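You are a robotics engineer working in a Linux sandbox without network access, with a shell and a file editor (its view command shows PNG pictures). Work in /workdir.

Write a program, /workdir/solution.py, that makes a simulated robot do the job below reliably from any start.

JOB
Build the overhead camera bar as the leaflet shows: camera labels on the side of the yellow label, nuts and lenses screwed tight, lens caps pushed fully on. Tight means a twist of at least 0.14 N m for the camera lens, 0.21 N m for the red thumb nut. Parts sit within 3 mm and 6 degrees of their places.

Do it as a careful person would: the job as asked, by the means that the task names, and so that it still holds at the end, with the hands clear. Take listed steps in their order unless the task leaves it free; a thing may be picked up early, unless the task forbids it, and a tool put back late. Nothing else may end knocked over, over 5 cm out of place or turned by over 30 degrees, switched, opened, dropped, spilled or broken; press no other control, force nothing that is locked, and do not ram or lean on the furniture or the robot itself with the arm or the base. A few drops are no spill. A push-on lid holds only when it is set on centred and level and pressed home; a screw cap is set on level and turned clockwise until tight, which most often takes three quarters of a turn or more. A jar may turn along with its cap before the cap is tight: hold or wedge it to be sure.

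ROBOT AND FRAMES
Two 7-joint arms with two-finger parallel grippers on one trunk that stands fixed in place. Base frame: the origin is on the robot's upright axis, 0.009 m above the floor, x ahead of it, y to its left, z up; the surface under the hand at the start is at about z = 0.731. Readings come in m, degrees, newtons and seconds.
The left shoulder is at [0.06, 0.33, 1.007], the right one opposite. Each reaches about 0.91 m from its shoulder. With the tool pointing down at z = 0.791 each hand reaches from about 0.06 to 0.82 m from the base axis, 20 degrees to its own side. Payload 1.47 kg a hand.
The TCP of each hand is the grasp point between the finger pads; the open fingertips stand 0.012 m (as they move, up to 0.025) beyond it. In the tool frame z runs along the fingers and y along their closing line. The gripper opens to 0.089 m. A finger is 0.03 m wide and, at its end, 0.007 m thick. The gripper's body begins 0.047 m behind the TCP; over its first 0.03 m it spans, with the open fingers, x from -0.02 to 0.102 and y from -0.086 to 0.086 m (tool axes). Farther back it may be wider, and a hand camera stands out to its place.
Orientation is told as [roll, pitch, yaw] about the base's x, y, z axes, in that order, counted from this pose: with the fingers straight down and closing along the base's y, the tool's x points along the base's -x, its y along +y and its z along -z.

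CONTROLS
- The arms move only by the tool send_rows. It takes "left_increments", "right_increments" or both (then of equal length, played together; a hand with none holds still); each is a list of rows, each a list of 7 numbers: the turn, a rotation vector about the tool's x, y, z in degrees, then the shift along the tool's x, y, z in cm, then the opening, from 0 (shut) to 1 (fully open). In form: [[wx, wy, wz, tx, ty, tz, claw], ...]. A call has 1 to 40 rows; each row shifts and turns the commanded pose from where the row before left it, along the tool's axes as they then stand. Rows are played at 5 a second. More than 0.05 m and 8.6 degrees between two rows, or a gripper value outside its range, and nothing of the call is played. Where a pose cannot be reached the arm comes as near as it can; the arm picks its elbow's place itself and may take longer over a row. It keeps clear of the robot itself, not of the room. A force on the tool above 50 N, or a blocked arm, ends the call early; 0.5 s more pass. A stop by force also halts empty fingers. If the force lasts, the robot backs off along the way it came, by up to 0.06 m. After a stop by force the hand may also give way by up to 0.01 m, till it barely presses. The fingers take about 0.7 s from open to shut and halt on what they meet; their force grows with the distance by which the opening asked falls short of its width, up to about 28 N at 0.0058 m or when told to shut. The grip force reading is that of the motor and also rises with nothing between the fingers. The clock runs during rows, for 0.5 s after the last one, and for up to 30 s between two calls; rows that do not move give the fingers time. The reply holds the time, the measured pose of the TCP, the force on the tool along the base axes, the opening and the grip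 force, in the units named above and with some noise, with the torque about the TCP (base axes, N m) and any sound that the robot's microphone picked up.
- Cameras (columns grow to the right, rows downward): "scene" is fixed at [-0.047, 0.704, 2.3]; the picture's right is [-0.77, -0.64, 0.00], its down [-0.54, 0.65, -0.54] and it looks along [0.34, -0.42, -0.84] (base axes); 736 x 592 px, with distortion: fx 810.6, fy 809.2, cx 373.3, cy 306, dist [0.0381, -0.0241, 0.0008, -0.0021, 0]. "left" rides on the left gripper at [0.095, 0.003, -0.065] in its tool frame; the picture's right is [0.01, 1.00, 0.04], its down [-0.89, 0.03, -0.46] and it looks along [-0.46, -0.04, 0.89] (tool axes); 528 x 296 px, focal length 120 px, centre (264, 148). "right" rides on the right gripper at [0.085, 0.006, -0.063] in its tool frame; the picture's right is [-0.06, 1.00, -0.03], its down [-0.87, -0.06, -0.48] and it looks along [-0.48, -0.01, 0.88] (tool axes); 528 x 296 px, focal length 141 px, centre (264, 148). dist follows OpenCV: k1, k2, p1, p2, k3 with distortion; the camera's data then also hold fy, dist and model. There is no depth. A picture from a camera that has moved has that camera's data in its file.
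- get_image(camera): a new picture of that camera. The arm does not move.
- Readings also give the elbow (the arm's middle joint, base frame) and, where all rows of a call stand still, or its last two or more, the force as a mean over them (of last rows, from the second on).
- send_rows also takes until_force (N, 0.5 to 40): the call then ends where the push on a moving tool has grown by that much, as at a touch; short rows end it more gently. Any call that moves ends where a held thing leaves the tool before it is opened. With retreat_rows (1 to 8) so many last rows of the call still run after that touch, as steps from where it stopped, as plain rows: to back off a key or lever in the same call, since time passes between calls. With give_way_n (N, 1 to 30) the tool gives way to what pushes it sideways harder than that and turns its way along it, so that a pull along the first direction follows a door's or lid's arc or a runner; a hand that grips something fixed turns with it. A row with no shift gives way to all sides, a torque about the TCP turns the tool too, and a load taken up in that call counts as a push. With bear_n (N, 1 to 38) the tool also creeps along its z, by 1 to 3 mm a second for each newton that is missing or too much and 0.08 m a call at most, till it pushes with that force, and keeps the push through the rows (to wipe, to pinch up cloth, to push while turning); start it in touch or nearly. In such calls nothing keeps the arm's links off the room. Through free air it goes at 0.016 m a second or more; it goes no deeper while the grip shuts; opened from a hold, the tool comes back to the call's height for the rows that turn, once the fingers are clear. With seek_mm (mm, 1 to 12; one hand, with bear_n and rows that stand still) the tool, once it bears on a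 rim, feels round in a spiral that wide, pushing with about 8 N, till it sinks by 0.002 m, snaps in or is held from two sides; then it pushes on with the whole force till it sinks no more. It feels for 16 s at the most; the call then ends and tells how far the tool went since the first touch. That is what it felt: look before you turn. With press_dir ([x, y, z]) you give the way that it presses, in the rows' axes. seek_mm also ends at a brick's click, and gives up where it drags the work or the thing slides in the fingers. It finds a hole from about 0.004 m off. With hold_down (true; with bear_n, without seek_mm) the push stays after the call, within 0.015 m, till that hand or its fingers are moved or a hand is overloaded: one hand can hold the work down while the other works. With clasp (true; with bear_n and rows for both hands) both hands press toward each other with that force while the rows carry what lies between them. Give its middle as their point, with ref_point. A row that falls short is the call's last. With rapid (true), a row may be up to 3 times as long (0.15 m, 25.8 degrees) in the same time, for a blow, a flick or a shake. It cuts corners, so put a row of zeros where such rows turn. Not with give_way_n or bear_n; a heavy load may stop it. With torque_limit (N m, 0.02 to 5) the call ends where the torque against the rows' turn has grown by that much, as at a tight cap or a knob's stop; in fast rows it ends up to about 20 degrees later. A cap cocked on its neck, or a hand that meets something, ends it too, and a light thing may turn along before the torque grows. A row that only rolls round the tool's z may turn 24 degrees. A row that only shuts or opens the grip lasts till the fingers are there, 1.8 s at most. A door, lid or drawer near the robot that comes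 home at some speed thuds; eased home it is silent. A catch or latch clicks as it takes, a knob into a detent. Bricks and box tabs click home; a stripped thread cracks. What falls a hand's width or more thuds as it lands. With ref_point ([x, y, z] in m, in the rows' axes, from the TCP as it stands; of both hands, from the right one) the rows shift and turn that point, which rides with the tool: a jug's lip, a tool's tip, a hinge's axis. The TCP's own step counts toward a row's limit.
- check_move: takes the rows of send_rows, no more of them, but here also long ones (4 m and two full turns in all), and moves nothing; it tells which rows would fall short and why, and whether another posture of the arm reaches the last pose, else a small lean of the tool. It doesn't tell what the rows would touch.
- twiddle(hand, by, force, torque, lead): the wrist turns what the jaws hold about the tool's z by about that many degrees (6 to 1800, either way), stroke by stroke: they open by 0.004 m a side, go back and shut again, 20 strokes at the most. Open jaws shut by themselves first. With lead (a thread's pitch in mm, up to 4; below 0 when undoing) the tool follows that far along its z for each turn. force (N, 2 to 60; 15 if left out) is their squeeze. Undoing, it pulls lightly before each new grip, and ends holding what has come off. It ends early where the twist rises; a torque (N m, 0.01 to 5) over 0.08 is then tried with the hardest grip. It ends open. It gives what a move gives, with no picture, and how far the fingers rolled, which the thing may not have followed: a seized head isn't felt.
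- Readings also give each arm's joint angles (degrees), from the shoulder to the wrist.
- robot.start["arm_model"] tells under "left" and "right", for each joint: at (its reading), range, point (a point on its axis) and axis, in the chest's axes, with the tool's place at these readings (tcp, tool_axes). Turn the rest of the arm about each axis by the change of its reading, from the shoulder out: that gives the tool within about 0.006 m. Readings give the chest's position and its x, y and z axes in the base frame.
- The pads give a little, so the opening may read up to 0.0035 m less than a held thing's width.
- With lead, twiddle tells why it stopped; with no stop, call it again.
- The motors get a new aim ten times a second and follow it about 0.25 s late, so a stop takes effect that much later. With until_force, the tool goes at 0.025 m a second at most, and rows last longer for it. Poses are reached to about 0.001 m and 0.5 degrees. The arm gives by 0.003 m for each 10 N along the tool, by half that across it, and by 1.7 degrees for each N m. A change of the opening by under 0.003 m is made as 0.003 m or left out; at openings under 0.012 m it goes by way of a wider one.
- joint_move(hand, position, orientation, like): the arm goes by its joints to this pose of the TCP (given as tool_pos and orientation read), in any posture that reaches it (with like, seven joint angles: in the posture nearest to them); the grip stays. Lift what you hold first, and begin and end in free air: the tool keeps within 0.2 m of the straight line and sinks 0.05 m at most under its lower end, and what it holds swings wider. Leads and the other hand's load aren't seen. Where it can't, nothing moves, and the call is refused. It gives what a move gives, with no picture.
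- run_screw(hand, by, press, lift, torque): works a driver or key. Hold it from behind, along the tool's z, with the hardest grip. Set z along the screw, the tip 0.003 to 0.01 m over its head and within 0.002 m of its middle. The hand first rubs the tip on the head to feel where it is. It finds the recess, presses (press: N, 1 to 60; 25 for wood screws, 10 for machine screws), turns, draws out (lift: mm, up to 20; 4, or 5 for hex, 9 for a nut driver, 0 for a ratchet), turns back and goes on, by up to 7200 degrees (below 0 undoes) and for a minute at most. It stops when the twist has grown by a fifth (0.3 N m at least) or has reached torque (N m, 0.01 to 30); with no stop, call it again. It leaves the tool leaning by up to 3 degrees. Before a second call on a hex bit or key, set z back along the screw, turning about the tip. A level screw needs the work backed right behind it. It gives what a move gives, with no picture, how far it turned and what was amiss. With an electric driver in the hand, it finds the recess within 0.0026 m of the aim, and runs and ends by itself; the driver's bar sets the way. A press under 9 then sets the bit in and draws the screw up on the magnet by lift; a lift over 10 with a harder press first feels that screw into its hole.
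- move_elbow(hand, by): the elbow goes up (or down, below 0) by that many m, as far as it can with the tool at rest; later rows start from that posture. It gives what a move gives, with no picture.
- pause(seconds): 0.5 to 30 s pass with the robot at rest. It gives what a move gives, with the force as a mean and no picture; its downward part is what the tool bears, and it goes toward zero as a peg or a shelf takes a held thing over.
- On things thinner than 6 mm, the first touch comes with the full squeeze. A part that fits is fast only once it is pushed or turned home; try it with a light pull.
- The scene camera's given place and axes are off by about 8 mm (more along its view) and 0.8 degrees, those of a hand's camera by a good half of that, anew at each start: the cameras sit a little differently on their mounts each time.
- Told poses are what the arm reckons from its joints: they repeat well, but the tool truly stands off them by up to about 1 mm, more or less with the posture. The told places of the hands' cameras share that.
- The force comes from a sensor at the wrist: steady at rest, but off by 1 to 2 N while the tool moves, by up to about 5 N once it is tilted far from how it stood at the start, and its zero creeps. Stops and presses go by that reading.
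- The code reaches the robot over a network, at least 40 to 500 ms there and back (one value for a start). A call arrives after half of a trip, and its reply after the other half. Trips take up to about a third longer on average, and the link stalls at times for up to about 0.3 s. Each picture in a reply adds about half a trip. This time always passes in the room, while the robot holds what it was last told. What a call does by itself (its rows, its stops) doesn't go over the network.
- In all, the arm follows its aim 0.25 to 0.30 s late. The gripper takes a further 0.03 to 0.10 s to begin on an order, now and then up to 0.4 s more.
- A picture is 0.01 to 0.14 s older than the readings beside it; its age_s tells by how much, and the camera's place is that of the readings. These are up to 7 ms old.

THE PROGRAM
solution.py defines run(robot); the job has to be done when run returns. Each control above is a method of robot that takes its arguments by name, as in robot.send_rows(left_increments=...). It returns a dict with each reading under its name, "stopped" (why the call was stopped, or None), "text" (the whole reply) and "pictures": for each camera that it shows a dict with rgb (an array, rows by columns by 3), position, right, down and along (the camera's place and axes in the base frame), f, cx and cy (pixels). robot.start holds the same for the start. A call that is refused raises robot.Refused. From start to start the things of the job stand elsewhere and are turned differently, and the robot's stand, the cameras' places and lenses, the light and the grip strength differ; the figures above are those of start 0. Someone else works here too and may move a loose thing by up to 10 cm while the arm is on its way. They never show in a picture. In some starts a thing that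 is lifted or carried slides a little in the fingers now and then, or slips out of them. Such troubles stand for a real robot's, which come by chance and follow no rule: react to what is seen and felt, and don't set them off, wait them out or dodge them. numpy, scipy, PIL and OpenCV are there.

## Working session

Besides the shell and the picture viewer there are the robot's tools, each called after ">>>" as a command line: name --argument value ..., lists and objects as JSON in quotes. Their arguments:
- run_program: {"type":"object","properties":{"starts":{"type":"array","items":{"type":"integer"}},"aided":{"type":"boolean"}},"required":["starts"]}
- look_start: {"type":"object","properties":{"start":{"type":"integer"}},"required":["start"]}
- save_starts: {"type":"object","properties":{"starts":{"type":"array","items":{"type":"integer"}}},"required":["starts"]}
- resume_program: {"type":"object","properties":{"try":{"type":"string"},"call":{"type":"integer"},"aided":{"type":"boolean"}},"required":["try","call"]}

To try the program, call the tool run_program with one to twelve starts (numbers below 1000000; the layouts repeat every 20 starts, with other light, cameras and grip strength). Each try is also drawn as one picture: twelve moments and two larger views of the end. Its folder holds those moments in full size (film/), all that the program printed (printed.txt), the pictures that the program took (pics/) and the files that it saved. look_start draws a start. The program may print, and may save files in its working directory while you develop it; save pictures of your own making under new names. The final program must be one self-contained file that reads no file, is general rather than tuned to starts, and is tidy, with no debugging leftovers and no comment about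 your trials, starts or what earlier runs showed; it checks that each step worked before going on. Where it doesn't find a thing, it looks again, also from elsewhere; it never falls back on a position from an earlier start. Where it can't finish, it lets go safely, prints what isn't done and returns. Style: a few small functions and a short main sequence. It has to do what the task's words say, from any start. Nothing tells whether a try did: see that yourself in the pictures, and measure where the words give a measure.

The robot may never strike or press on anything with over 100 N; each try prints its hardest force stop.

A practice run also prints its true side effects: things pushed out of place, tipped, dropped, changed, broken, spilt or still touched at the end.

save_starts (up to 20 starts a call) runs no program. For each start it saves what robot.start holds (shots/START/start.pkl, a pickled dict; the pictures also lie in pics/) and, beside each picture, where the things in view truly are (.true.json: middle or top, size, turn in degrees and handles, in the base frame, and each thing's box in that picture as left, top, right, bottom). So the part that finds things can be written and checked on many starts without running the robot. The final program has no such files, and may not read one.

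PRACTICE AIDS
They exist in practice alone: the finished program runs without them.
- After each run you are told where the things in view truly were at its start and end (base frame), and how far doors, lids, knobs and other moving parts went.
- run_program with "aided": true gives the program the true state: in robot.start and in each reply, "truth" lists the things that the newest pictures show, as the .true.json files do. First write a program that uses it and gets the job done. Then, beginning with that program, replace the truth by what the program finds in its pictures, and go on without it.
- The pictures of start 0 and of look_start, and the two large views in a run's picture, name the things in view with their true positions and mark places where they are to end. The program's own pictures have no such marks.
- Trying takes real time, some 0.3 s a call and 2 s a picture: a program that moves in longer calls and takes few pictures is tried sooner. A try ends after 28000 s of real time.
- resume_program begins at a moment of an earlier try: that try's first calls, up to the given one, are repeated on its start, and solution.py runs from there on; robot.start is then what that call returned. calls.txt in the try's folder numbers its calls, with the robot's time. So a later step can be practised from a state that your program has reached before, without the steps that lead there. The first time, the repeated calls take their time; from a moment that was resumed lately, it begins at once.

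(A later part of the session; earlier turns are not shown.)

View /workdir/tmp/m.png

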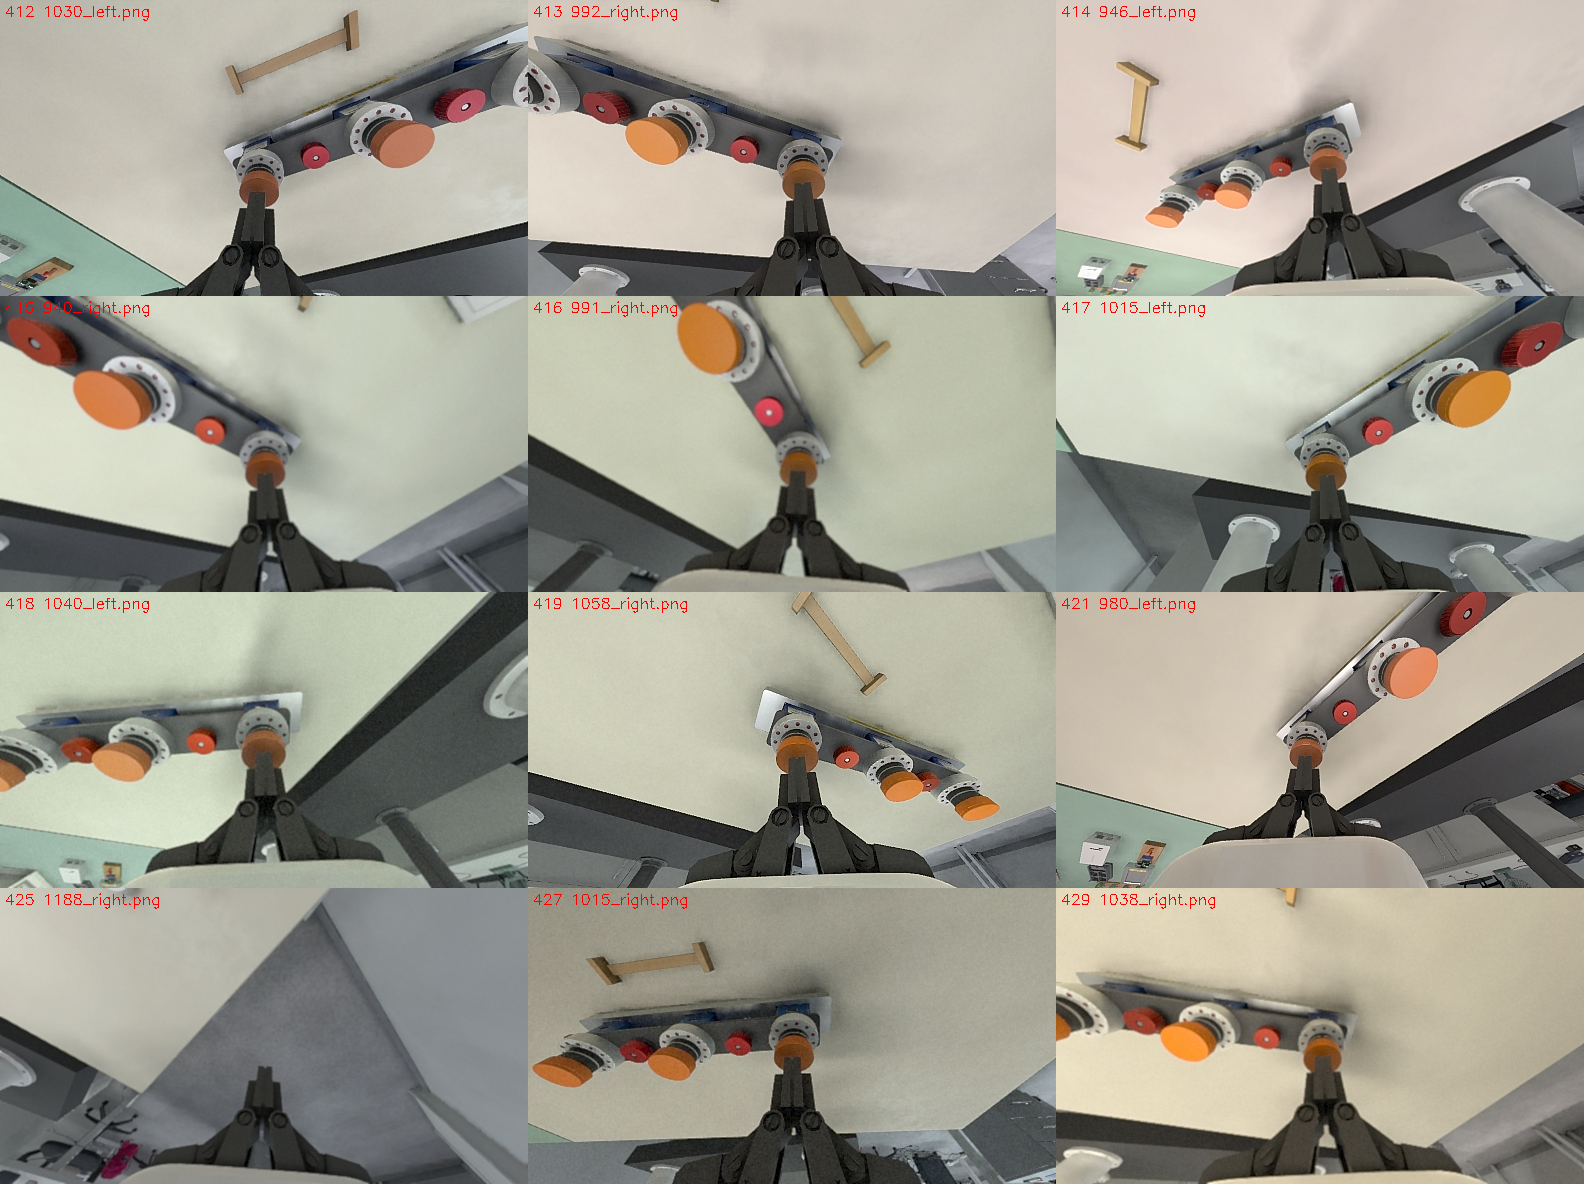

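```bash
cd /workdir && head -5 runs/048_start416/calls.txt | cut -c1-200 && grep -n twiddle runs/048_start416/calls.txt | head -3 | cut -c1-200; cat runs/048_start416/pics/991_right.json; cmp solution.py runs/048_start416/solution.py && echo same; cat src/z_main.py
```

```text
1 0.1 s get_image
2 0.2 s get_image
3 2.1 s send_rows
4 5.9 s joint_move
5 7.6 s send_rows
370:370 796.9 s twiddle
371:371 857.3 s twiddle
372:372 918.5 s twiddle
{"position": [0.6342, -0.0426, 0.9288], "right": [0.7353, -0.6755, -0.0547], "down": [-0.5655, -0.656, 0.4998], "along": [-0.3734, -0.3366, -0.8645], "f": 150.1, "cx": 264.0, "cy": 148.0, "age_s": 0.024}same
# ---------------------------------------------------------------- the job

SEATS = [Seat(kind, along, *heights) for kind, places, *heights in (
    ("camera", POCKETS, 20, 14, 14, 1.7),
    ("spacer", STUDS, 71.5, 20, 20),
    ("plate", [0], 71.5, 50, 50),
    ("nut", STUDS, 71.5, 60.7, 55),
    ("lens", POCKETS, 58, 57.7, 54),
    ("ring light", POCKETS, 94, 55, 55),
    ("cap", POCKETS, 94, 85, 85)) for along in places]
THREADS = {"nut": (1.0, 0.21), "lens": (0.8, 0.14)}  # lead in mm, least twist in N m
SPARE_TWIST = 0.07
CAP_FORCE = 36


def take_stock(bench):
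    bench.survey()
    bench.inspect(bench.bar)


def place(bench, seat):
    """Brings a part to its seat, by way of the table if need be, and makes sure that it sits there."""
    parts = [thing for thing in bench.loose if thing.kind == seat.kind]
    thing = min(parts, key=lambda part: norm(part.centre - seat.part(bench.bar).centre), default=None)
    for _ in range(7 if thing else 0):
        bench.inspect(thing)
        if seat.holds(thing, bench.bar):
            return thing
        seating = thing.upright and seating_move(bench, thing, seat)
        if move := seating or staging_move(bench, thing, seat):
            carry(bench, thing, *move, seating and seat)
            _, thing = move
        elif move := dragging_move(bench, thing):
            drag(bench, thing, *move)
        else:
            break
    bench.survey()
    raise Trouble(f"no {seat.kind} can be brought to its place")


def grasp_at(bench, part):
    for grasp in grasps(bench, part, STRAIGHT):
        return grasp
    raise Trouble(f"the {part.kind} is out of reach")


@contextlib.contextmanager
def hand_round(bench, part):
    """Has a hand round a part on the bar for a while."""
    grasp = grasp_at(bench, part)
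    reach_round(bench, grasp, bench.bar)
    yield grasp.arm
    bench.withdraw(grasp.arm, grasp.pose)


def twist_borne(arm, enough):
    """Turns what is between the fingers slowly with the hardest grip; returns the greatest twist that it bore."""
    arm.play([arm.aim] * 3)
    unloaded, twists = arm.read("ft_torque")[2], [0.0]
    arm.set_opening(0)
    while len(twists) < 25 and twists[-1] < enough and not arm.play([arm.aim @ turn(z=1.5)]):
        twists.append(arm.read("ft_torque")[2] - unloaded)
    release(arm)
    return max(twists)


def spin(arm, part, height, lead, torque):
    """Screws a part down, or up with a lead below 0, till it stops or is overdue at a height; says why it stopped."""
    stopped, gap, down = "", abs(part.foot - height), np.sign(lead)
    while not stopped and gap > -MM:
        stopped = arm.call("twiddle", hand=arm.name, by=int(1440 * down), lead=lead, torque=torque)
        gap -= max(abs(arm.reply["fingers rolled"] / 360 * lead), 0.1) * MM
    part.pose = at_height(part.pose, height + down * max(gap, 0))
    return stopped


def screw_tight(bench, seat, part):
    """Screws a part down and tells whether it came tight at the end of its thread; if not, it is left undone."""
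    lead, least = THREADS[seat.kind]
    wanted, rest, home = least + SPARE_TWIST, seat.part(bench.bar).foot, seat.part(bench.bar, seat.home).foot
    for again in range(4):
        with hand_round(bench, part) as arm:
            firm = again and twist_borne(arm, wanted) > least
            firm = firm or "torque asked for" in spin(arm, part, home, lead, wanted)
        if firm and part.foot < home + 2 * MM:
            return True
    with hand_round(bench, part) as arm:
        undone = "come off" in spin(arm, part, rest, -lead, 2 * wanted)
        release(arm)
    if not undone:
        raise Trouble(f"the {seat.kind} is stuck")
    return False


def press_home(bench, cap):
    """Presses a cap down with the shut fingers; tells whether it is fully on."""
    grasp = grasp_at(bench, cap)
    arm, on_top = grasp.arm, cap.centre[2] + cap.extent(Z) + finger_length(0)
    arm.claw = 0.0
    approach(bench, arm, at_height(grasp.pose, on_top), bench.bar, 0.012)
    arm.lower(on_top - 3 * MM, MM, 3)
    arm.play([arm.aim] * 15, bear_n=CAP_FORCE, give_way_n=3)
    gap = arm.pose[2, 3] - on_top
    bench.withdraw(arm, grasp.pose)
    return abs(gap) < 2.5 * MM


def mount(bench, seat):
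    """Puts a part in its seat and fastens it; one that won't fasten is taken off again."""
    part, fast = place(bench, seat), True
    if seat.kind in THREADS:
        fast = screw_tight(bench, seat, part)
    elif seat.kind == "cap":
        fast = press_home(bench, part)
    if not fast:
        if move := staging_move(bench, part, seat):
            carry(bench, part, *move)
        raise Trouble(f"the {seat.kind} does not come tight")
    bench.add_to_bar(seat)


def insist(bench, step, *arguments):
    """Does a step; after any trouble it looks afresh at the bar, or at the whole table, and tries again."""
    for attempt in range(8):
        try:
            return step(bench, *arguments)
        except Trouble as trouble:
            print(f"{trouble}; trying again")
        with contextlib.suppress(Trouble):
            if bench.fixtures:
                if attempt % 3 == 2:
                    bench.survey()
                bench.inspect(bench.bar)
    return step(bench, *arguments)


def run(robot):
    bench = Bench(robot, SEATS)
    try:
        insist(bench, take_stock)
        for seat in SEATS:
            insist(bench, mount, seat)
    except Trouble as trouble:
        print(f"stopped: {trouble}")
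        print("not done:", ", ".join(seat.kind for seat in bench.open_seats))
    for arm in 2 * bench.arms:
        with contextlib.suppress(Trouble):
            bench.park(arm)
```

```bash
cd /workdir && cat > dev/t41.py <<'E'
# contact sheet of hand pictures of one try between two call numbers
import sys,glob,os,numpy as np,cv2
d=glob.glob('/workdir/runs/'+sys.argv[1])[0]; a,b=int(sys.argv[2]),int(sys.argv[3]); step=int(sys.argv[4]) if len(sys.argv)>4 else 1
fs=[f for f in glob.glob(d+'/pics/*.png') if 'scene' not in f]
n=lambda f:int(os.path.basename(f).split('_')[0])
fs=sorted([f for f in fs if a<=n(f)<=b],key=n)[::step]; ims=[]
for f in fs:
    o=(255*(cv2.resize(cv2.imread(f),None,fx=.6,fy=.6,interpolation=cv2.INTER_AREA)/255.)**.7).astype(np.uint8)
    cv2.putText(o,os.path.basename(f),(4,16),0,.5,(0,0,255),1); ims.append(o)
while len(ims)%5: ims.append(ims[0]*0)
cv2.imwrite('/workdir/tmp/m.png',np.vstack([np.hstack(ims[i:i+5]) for i in range(0,len(ims),5)]))
E
python3 dev/t41.py 048_start416 230 345; for r in runs/048_*; do echo $r $(grep -m1 twiddle $r/calls.txt); done
```

```text
runs/048_start412 374 862.5 s twiddle
runs/048_start413 404 970.6 s twiddle
runs/048_start414 355 860.2 s twiddle
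runs/048_start415 397 834.9 s twiddle
runs/048_start416 370 796.9 s twiddle
runs/048_start417 376 915.8 s twiddle
runs/048_start418 365 815.6 s twiddle
runs/048_start419 495 1155.1 s twiddle
runs/048_start421 375 870.4 s twiddle
runs/048_start425
runs/048_start427 449 1013.7 s twiddle
runs/048_start429 431 958.7 s twiddle
```

View /workdir/tmp/m.png

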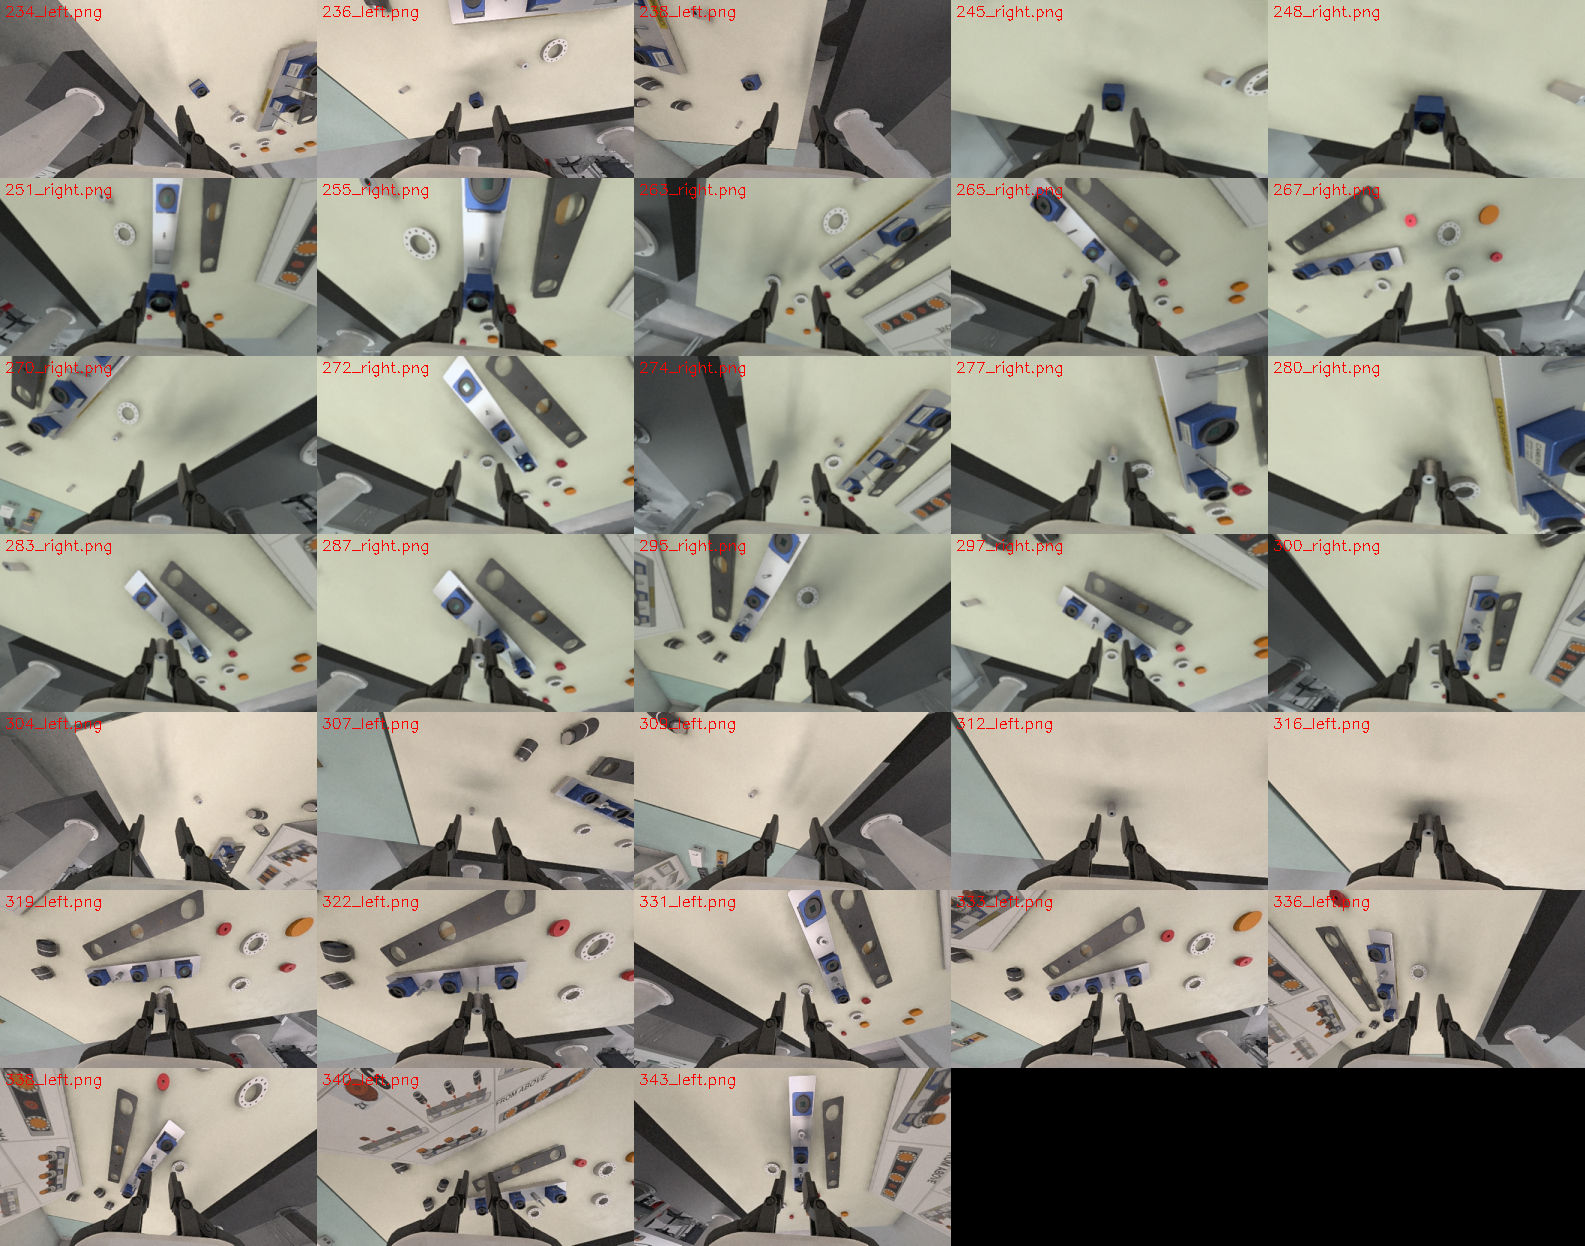

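```bash
cd /workdir && cat > dev/t42.py <<'E'
# per try: hand pictures shortly before the plate goes on, cropped round the three blue cameras
import sys,glob,os,numpy as np,cv2
n=lambda f:int(os.path.basename(f).split('_')[0])
rows=[]
for d in [glob.glob('/workdir/runs/%s_start%s'%(sys.argv[1],s))[0] for s in sys.argv[2:]]:
    calls=[l.split()[-1] for l in open(d+'/calls.txt')]
    k=calls[:calls.index('twiddle')].count('get_image')
    fs=sorted([f for f in glob.glob(d+'/pics/*.png') if n(f)>0],key=n)[:k]
    fs=[f for f in fs if 'scene' not in f]; ims=[]
    for f in fs[-23:-18]:
        im=cv2.imread(f); b,g,r=cv2.split(im.astype(float)); m=((b>1.5*r+8)&(b>1.2*g)).astype(np.uint8)
        m=cv2.morphologyEx(m,cv2.MORPH_OPEN,np.ones((3,3))); y,x=np.nonzero(m)
        c=((x.min()+x.max())/2,(y.min()+y.max())/2) if len(x) else (264,148)
        S=310; k_=S/(max(np.ptp(x),np.ptp(y),100)+30) if len(x) else .6
        o=cv2.warpAffine(im,np.array([[k_,0,S/2-k_*c[0]],[0,k_,S/2-k_*c[1]]]),(S,S),flags=cv2.INTER_CUBIC)
        o=(255*(o/255.)**.85).astype(np.uint8); cv2.putText(o,d[-3:]+' %d'%n(f),(4,16),0,.5,(0,0,255),1); ims.append(o)
    rows.append(np.hstack(ims))
cv2.imwrite('/workdir/tmp/m.png',np.vstack(rows))
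E
python3 dev/t42.py 048 412 413 414 415 && cp tmp/m.png tmp/m1.png && python3 dev/t42.py 048 417 418 419 && cp tmp/m.png tmp/m2.png && python3 dev/t42.py 048 421 427 429 && cp tmp/m.png tmp/m3.png
```

```text
(no output)
```

View /workdir/tmp/m1.png

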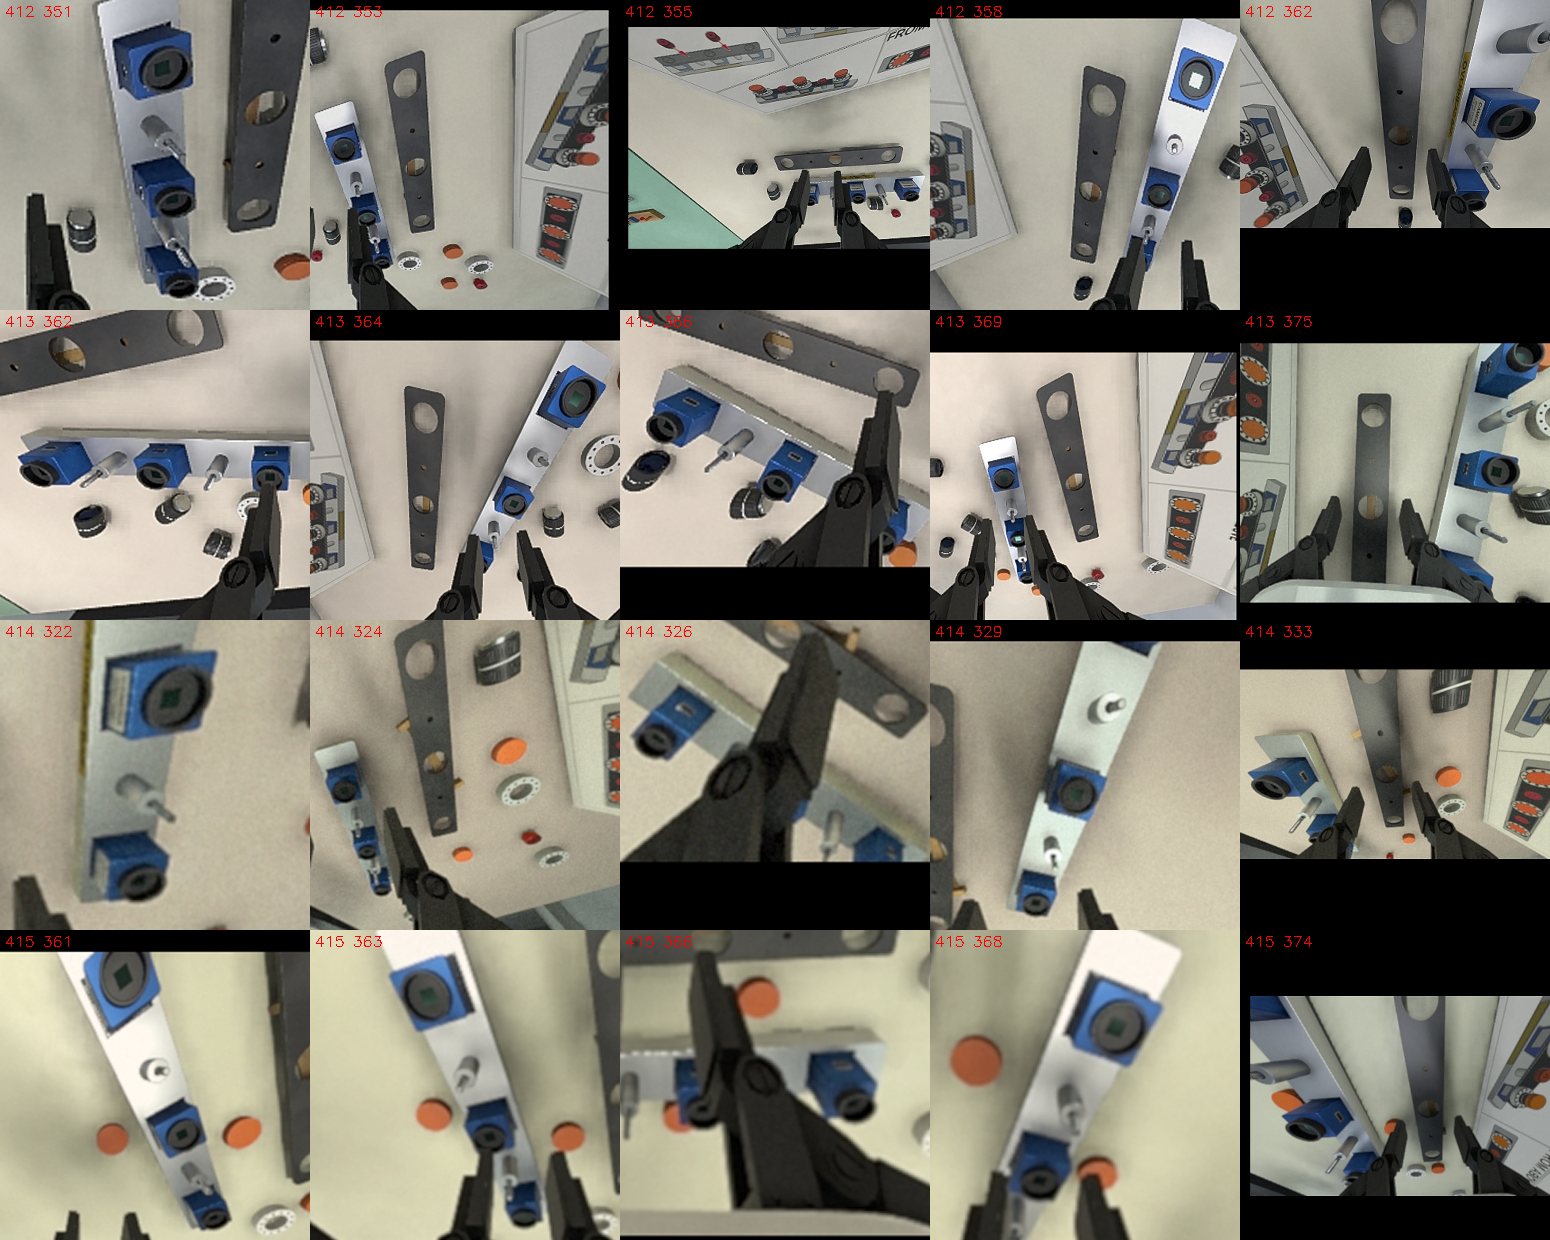

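View /workdir/tmp/m2.png

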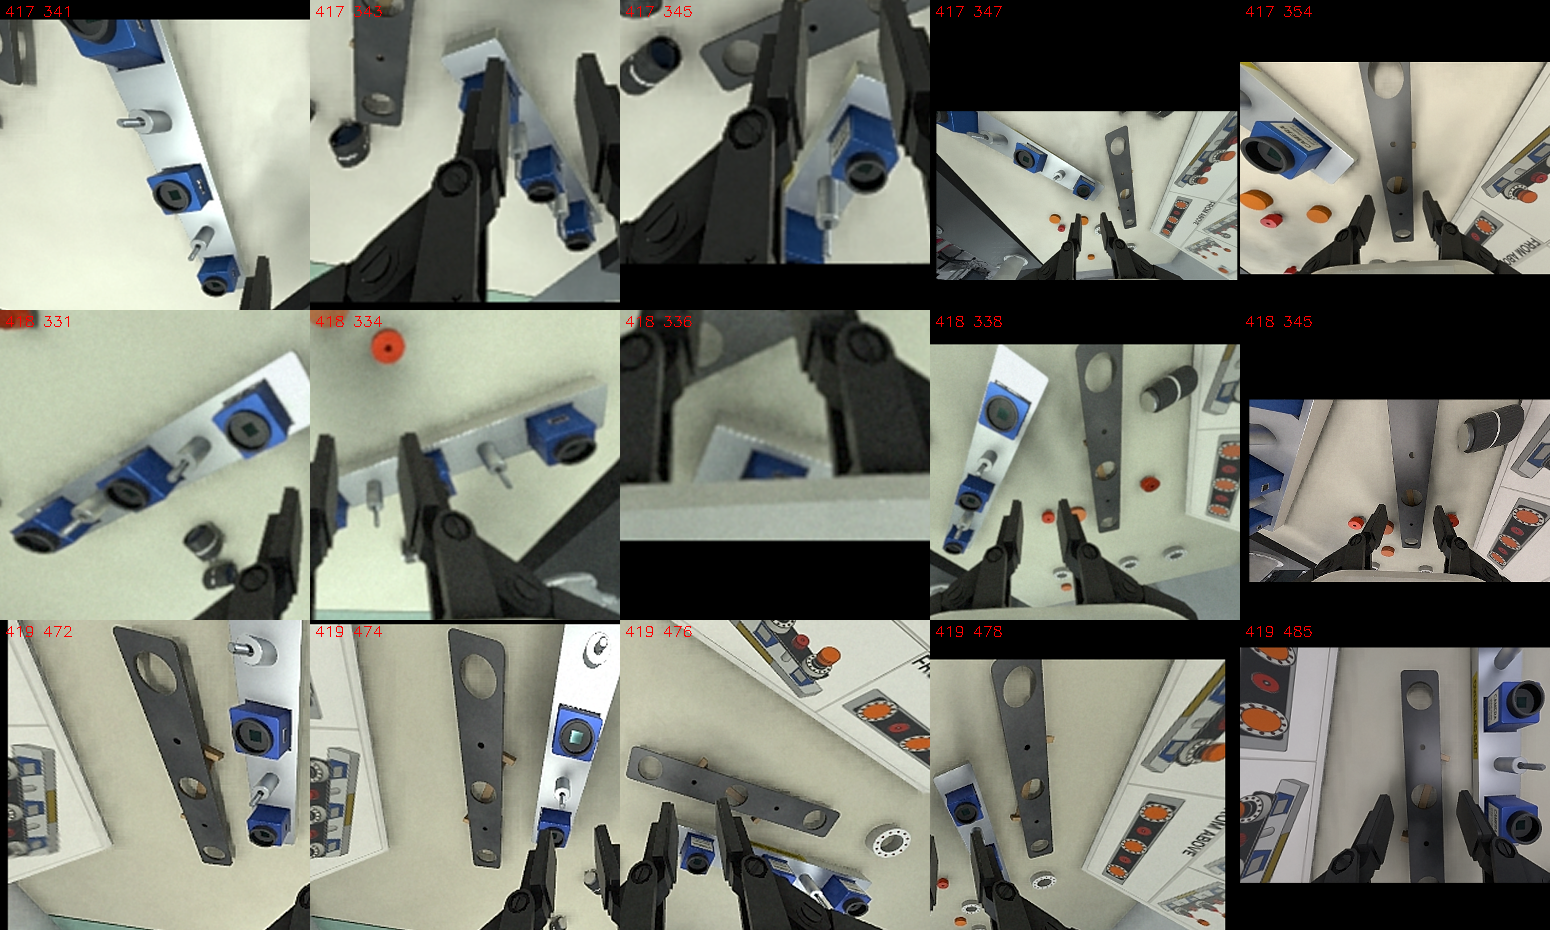

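View /workdir/tmp/m3.png

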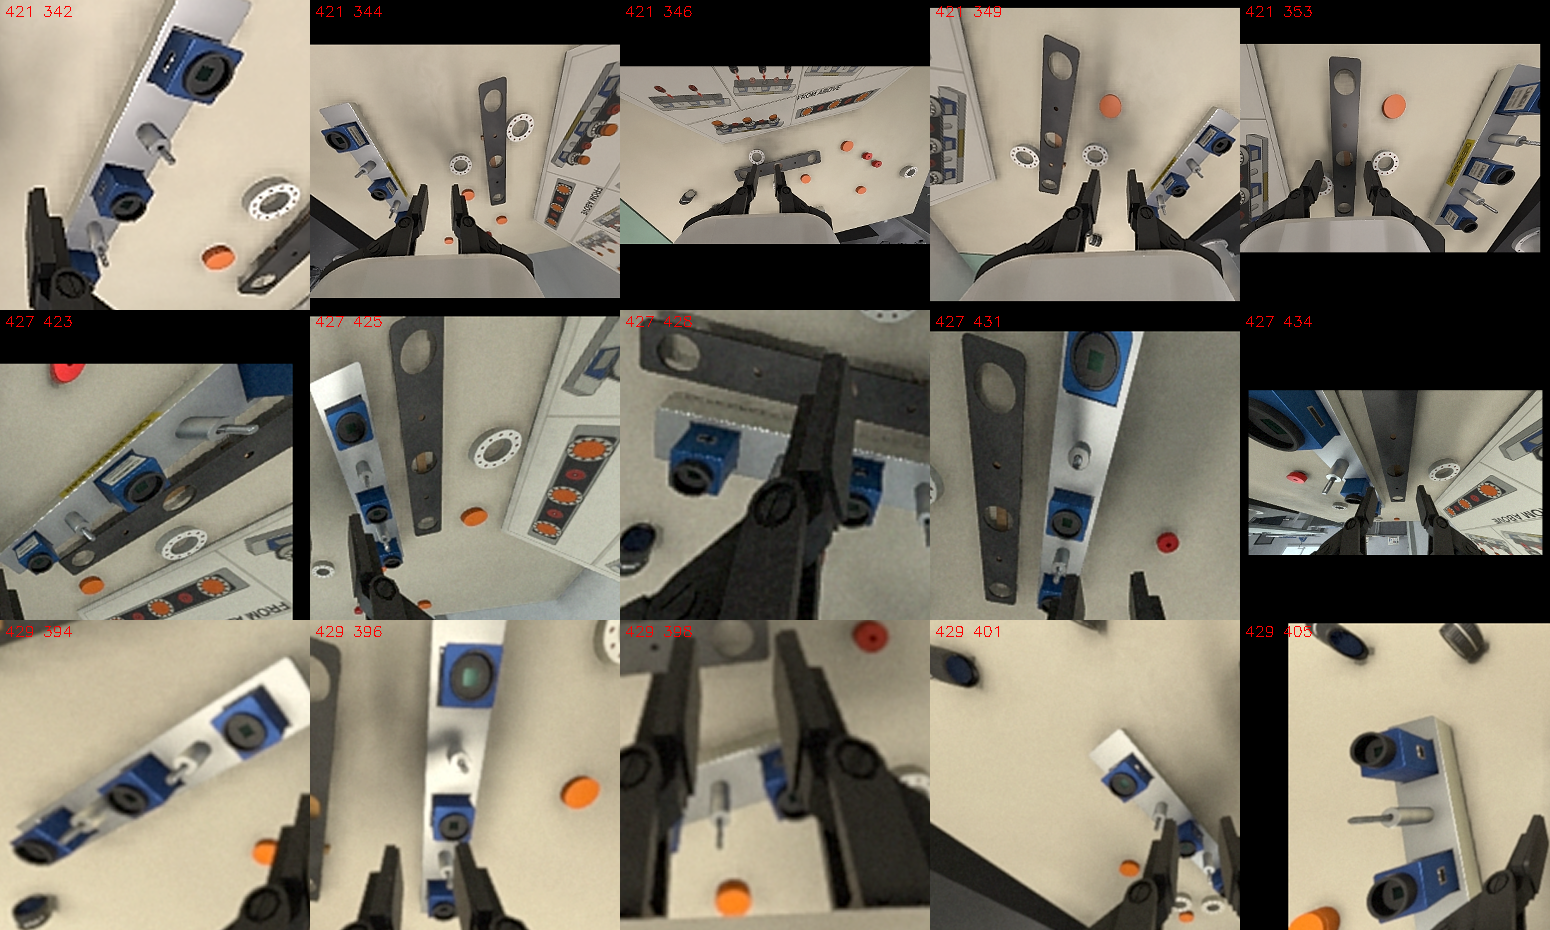

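```bash
cd /workdir && python3 dev/t41.py 048_start416 965 991; cp solution.py tmp/final_048.py; cat src/g_plan.py
```

```text
# ---------------------------------------------------------------- planning

@dataclass(frozen=True)
class Seat:
    """A part's place along the bar and the heights of its foot, in millimetres of the nominal size."""
    kind: str
    along: float
    entry: float  # where it first meets the work
    rest: float  # where it comes to rest
    home: float  # where it ends when fastened
    play: float = 3.5  # how much higher it may be felt to rest

    def part(self, bar, height=None):
        place = np.array([self.along, 0, height or self.rest]) * MM * bar.scale
        return Thing(self.kind, bar.pose @ shift(*place), bar.scale)

    def holds(self, thing, bar):
        places = np.linspace(self.part(bar).centre, self.part(bar, self.home).centre, 5)
        label_right = thing.kind != "camera" or thing.pose[:3, 1] @ bar.pose[:3, 1] > 0.99
        return thing.upright and label_right and norm((thing.centre - places) * [1, 1, 1.8], axis=1).min() < 4 * MM


@dataclass
class Grasp:
    arm: Arm
    pose: np.ndarray
    width: float
    opening: float
    tip_by: float


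FINGERTIPS_OVER_FOOT = {"camera": 15, "spacer": 8, "plate": -5, "nut": 6, "lens": 18, "ring light": 3, "cap": 2.5}
FINGER_PLAY = 0.014
PAD = np.mgrid[-15:16, 0:1, -30:1].reshape(3, -1).T * MM
EASY = 0.15
# A stance is the lean of the tool, the angle by which the thing is then tipped, and how far off centre it is held.
STRAIGHT, OFF_CENTRE = [(0, 0, 0)], [(0, 0, offset) for offset in (0.01, -0.01, 0.04, -0.04, 0.07, -0.07)]
LEANING = [(lean, 0, 0) for lean in (0, 15, -15, 25, -25, 35, 45, 55, 62)]
TIPPING = [(60, -90, 0), (-30, 90, 0), (55, -90, 0), (-35, 90, 0)]


def grasp_pose(thing, table, yaw, lean, tip_by=0):
    """Where the tool holds a thing with its pads centred on it, and the width there."""
    pose = tool_pose(0 * Z, yaw, lean)
    width = np.ptp(thing.points @ pose[:3, 1])
    pad = apply(pose, PAD + finger_length(width) * Z)
    small = thing.kind in ("nut", "cap", "spacer")
    over_foot = FINGERTIPS_OVER_FOOT[thing.kind] if thing.pose[2, 2] > 0.7 else 1.5 if small else 3
    height = max(thing.foot + (min(over_foot, 6) if lean else over_foot) * MM, table + 0.7 * MM) - pad[:, 2].min()
    point = -pad[pad[:, 2] + height < thing.centre[2] + thing.extent(Z)].mean(0) * LEVEL
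    if tip_by:
        # The pads are to clear the table after the tipping, but for a small thing a firm hold comes first.
        over_table = (3.5 if not small else -1 if thing.lying else -5) * MM
        downward = -np.sign(tip_by) * turn(z=yaw)[:3, 0]
        point -= downward * max(((pad + point) @ downward).max() - thing.extent(downward) + over_table, 0)
    return shift(*thing.centre * LEVEL + point + height * Z) @ pose, width


def grasps(bench, thing, stances, least_ease=0.005):
    """The grasps that can be made in the given stances, the easiest first.

    For far and tight places there are makeshift ones: at any yaw, with the very fingertips and with little play.
    """
    axes = thing.pose[:3, :3].T
    across, period = Y, 15
    if thing.kind == "plate":
        across, period = axes[1], 180
    elif thing.kind == "camera" or thing.lying or thing.askew:
        across = axes[np.abs(axes[:, 2]).argmin()] if thing.kind == "camera" else np.cross(Z, axes[2])
        period = 180 if thing.askew else 90
    rated = []
    for (lean, tip_by, offset), angle in itertools.product(stances, range(0, 360, 5)):
        yaw, makeshift = heading(across) + 90 + angle, angle % period > 0
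        unsafe = makeshift and (lean < 35 or tip_by or thing.kind == "plate")
        beside = abs(offset) > 0.01 and thing.kind != "plate"
        wrong_way = tip_by and thing.lying and np.sign(tip_by) * turn(z=yaw)[:3, 0] @ axes[2] < 0.5
        if unsafe or beside or wrong_way:
            continue
        pose, width = grasp_pose(thing, bench.table, yaw, lean, tip_by)
        pose = shift(*(offset - 4 * MM * makeshift) * turn(z=yaw)[:3, 0]) @ pose
        opening = width + FINGER_PLAY / (1 + makeshift)
        failures = sum(norm((failed - pose) * [1, 1, 1, 25]) < 0.6 for failed in bench.failed_grasps)
        worth = (1 - abs(lean) / 100) / (1 + abs(pose[:3, 1] @ axes[2]) + 2 * makeshift + 100 * abs(offset) + failures)
        rated += [(worth * bench.ease(arm, pose, opening, thing, margin=1 / (1 + makeshift)),
                   Grasp(arm, pose, width, opening, tip_by)) for arm in bench.arms]
    return [grasp for ease, grasp in sorted(rated, key=lambda entry: -entry[0]) if ease > least_ease]


def destinations(bench, thing, grasp, options):
    """Those of the options, copies of a thing, to which a grasp can take it, the easiest first."""
    eases = [bench.ease(grasp.arm, option.pose @ inv(thing.pose) @ grasp.pose, grasp.opening, thing)
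             for option in options]
    return [options[k] for k in np.argsort(eases)[::-1] if eases[k] > EASY]


def seating_grasps(bench, thing):
    return grasps(bench, thing, LEANING) if thing.kind == "plate" else grasps(bench, thing, STRAIGHT, EASY)


def seating_move(bench, thing, seat):
    """A grasp and a destination that take a thing straight to its seat, or None."""
    wanted = seat.part(bench.bar)
    options = [wanted.moved(wanted.pose @ turn(z=yaw))
               for yaw in range(0, 360, {"camera": 360, "plate": 180}.get(thing.kind, 15))]
    for grasp in seating_grasps(bench, thing):
        for goal in destinations(bench, thing, grasp, options):
            return grasp, goal
    return None


def resting_places(bench, thing, grasp):
    """Copies of a thing, set down from a grasp on free spots of the table."""
    tipped = thing.turned(turn(*grasp.tip_by * grasp.pose[:3, 1] @ thing.pose[:3, :3]), bench.table).levelled()
    if thing.kind == "plate":
        on_rest = [thing.moved(bench.fixtures[-1].pose @ spin) for spin in QUARTERS[::2]]
        yield from destinations(bench, thing, grasp, on_rest)
    centred = shift(*-tipped.centre * LEVEL) @ tipped.pose
    for spot in bench.free_spots:
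        options = [thing.moved(shift(*spot * LEVEL) @ turn(z=yaw) @ centred) for yaw in range(0, 360, 20)]
        yield from [goal for goal in destinations(bench, thing, grasp, options)
                    if bench.room(goal.points, thing) > 0.03]


def tipping_move(bench, thing, seat):
    """A grasp and a destination on the table that turn a thing a quarter nearer to upright, or None."""
    for grasp in grasps(bench, thing, TIPPING, EASY):
        for goal in resting_places(bench, thing, grasp):
            if seating_move(bench, goal, seat) if goal.upright else grasps(bench, goal, TIPPING, EASY):
                return grasp, goal
    return None


def staging_move(bench, thing, seat):
    """A grasp and a destination on the table from which a thing can be taken further, or None."""
    bench = copy(bench)
    bench.loose = [other for other in bench.loose if other is not thing]
    if not seating_grasps(bench, seat.part(bench.bar)):
        raise Trouble(f"the {seat.kind}'s place is blocked")
    if not thing.levelled().upright and (move := tipping_move(bench, thing, seat)):
        return move
    for grasp in grasps(bench, thing, LEANING + OFF_CENTRE)[:8]:
        for goal in resting_places(bench, thing, grasp):
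            if (seating_move if goal.upright else tipping_move)(bench, goal, seat):
                return grasp, goal
    return None


def dragging_move(bench, thing):
    """An arm, the pose of its shut fingers on top of a thing, and a step that draws it into the open, or None."""
    def gain(step):
        rooms = [min(bench.room(thing.points + share * step, thing), 0.03) for share in (0.3, 0.6, 1)]
        return rooms[-1] + 5 * min(0, *rooms) - 0.1 * norm(step) - 0.1 * norm(thing.centre + step - bench.free_spots[0])

    step = max((length * turn(z=yaw)[:3, 0] for length in (0.015, 0.03, 0.05) for yaw in range(0, 360, 20)), key=gain)
    spot = thing.centre + np.clip(thing.extent(thing.pose[:3, 0]) - 0.018, 0, 0.04) * thing.pose[:3, 0]
    spot[2] = thing.points[norm((thing.points - spot) * LEVEL, axis=1) < 0.02, 2].max()
    best, move = 0.0, None
    for arm, (lean, *_), yaw in itertools.product(bench.arms, LEANING, range(0, 360, 15)):
        pad = apply(tool_pose(0 * Z, yaw, lean), PAD + finger_length(0) * Z)
        pose = tool_pose(spot - pad[pad[:, 2] < pad[:, 2].min() + MM / 2].mean(0), yaw, lean)
        ease = min(bench.ease(arm, end, 0, thing, margin=0.5) for end in (pose, shift(*step) @ pose))
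        if ease * (1 - abs(lean) / 100) > best:
            best, move = ease * (1 - abs(lean) / 100), (arm, pose, step)
    return move
```

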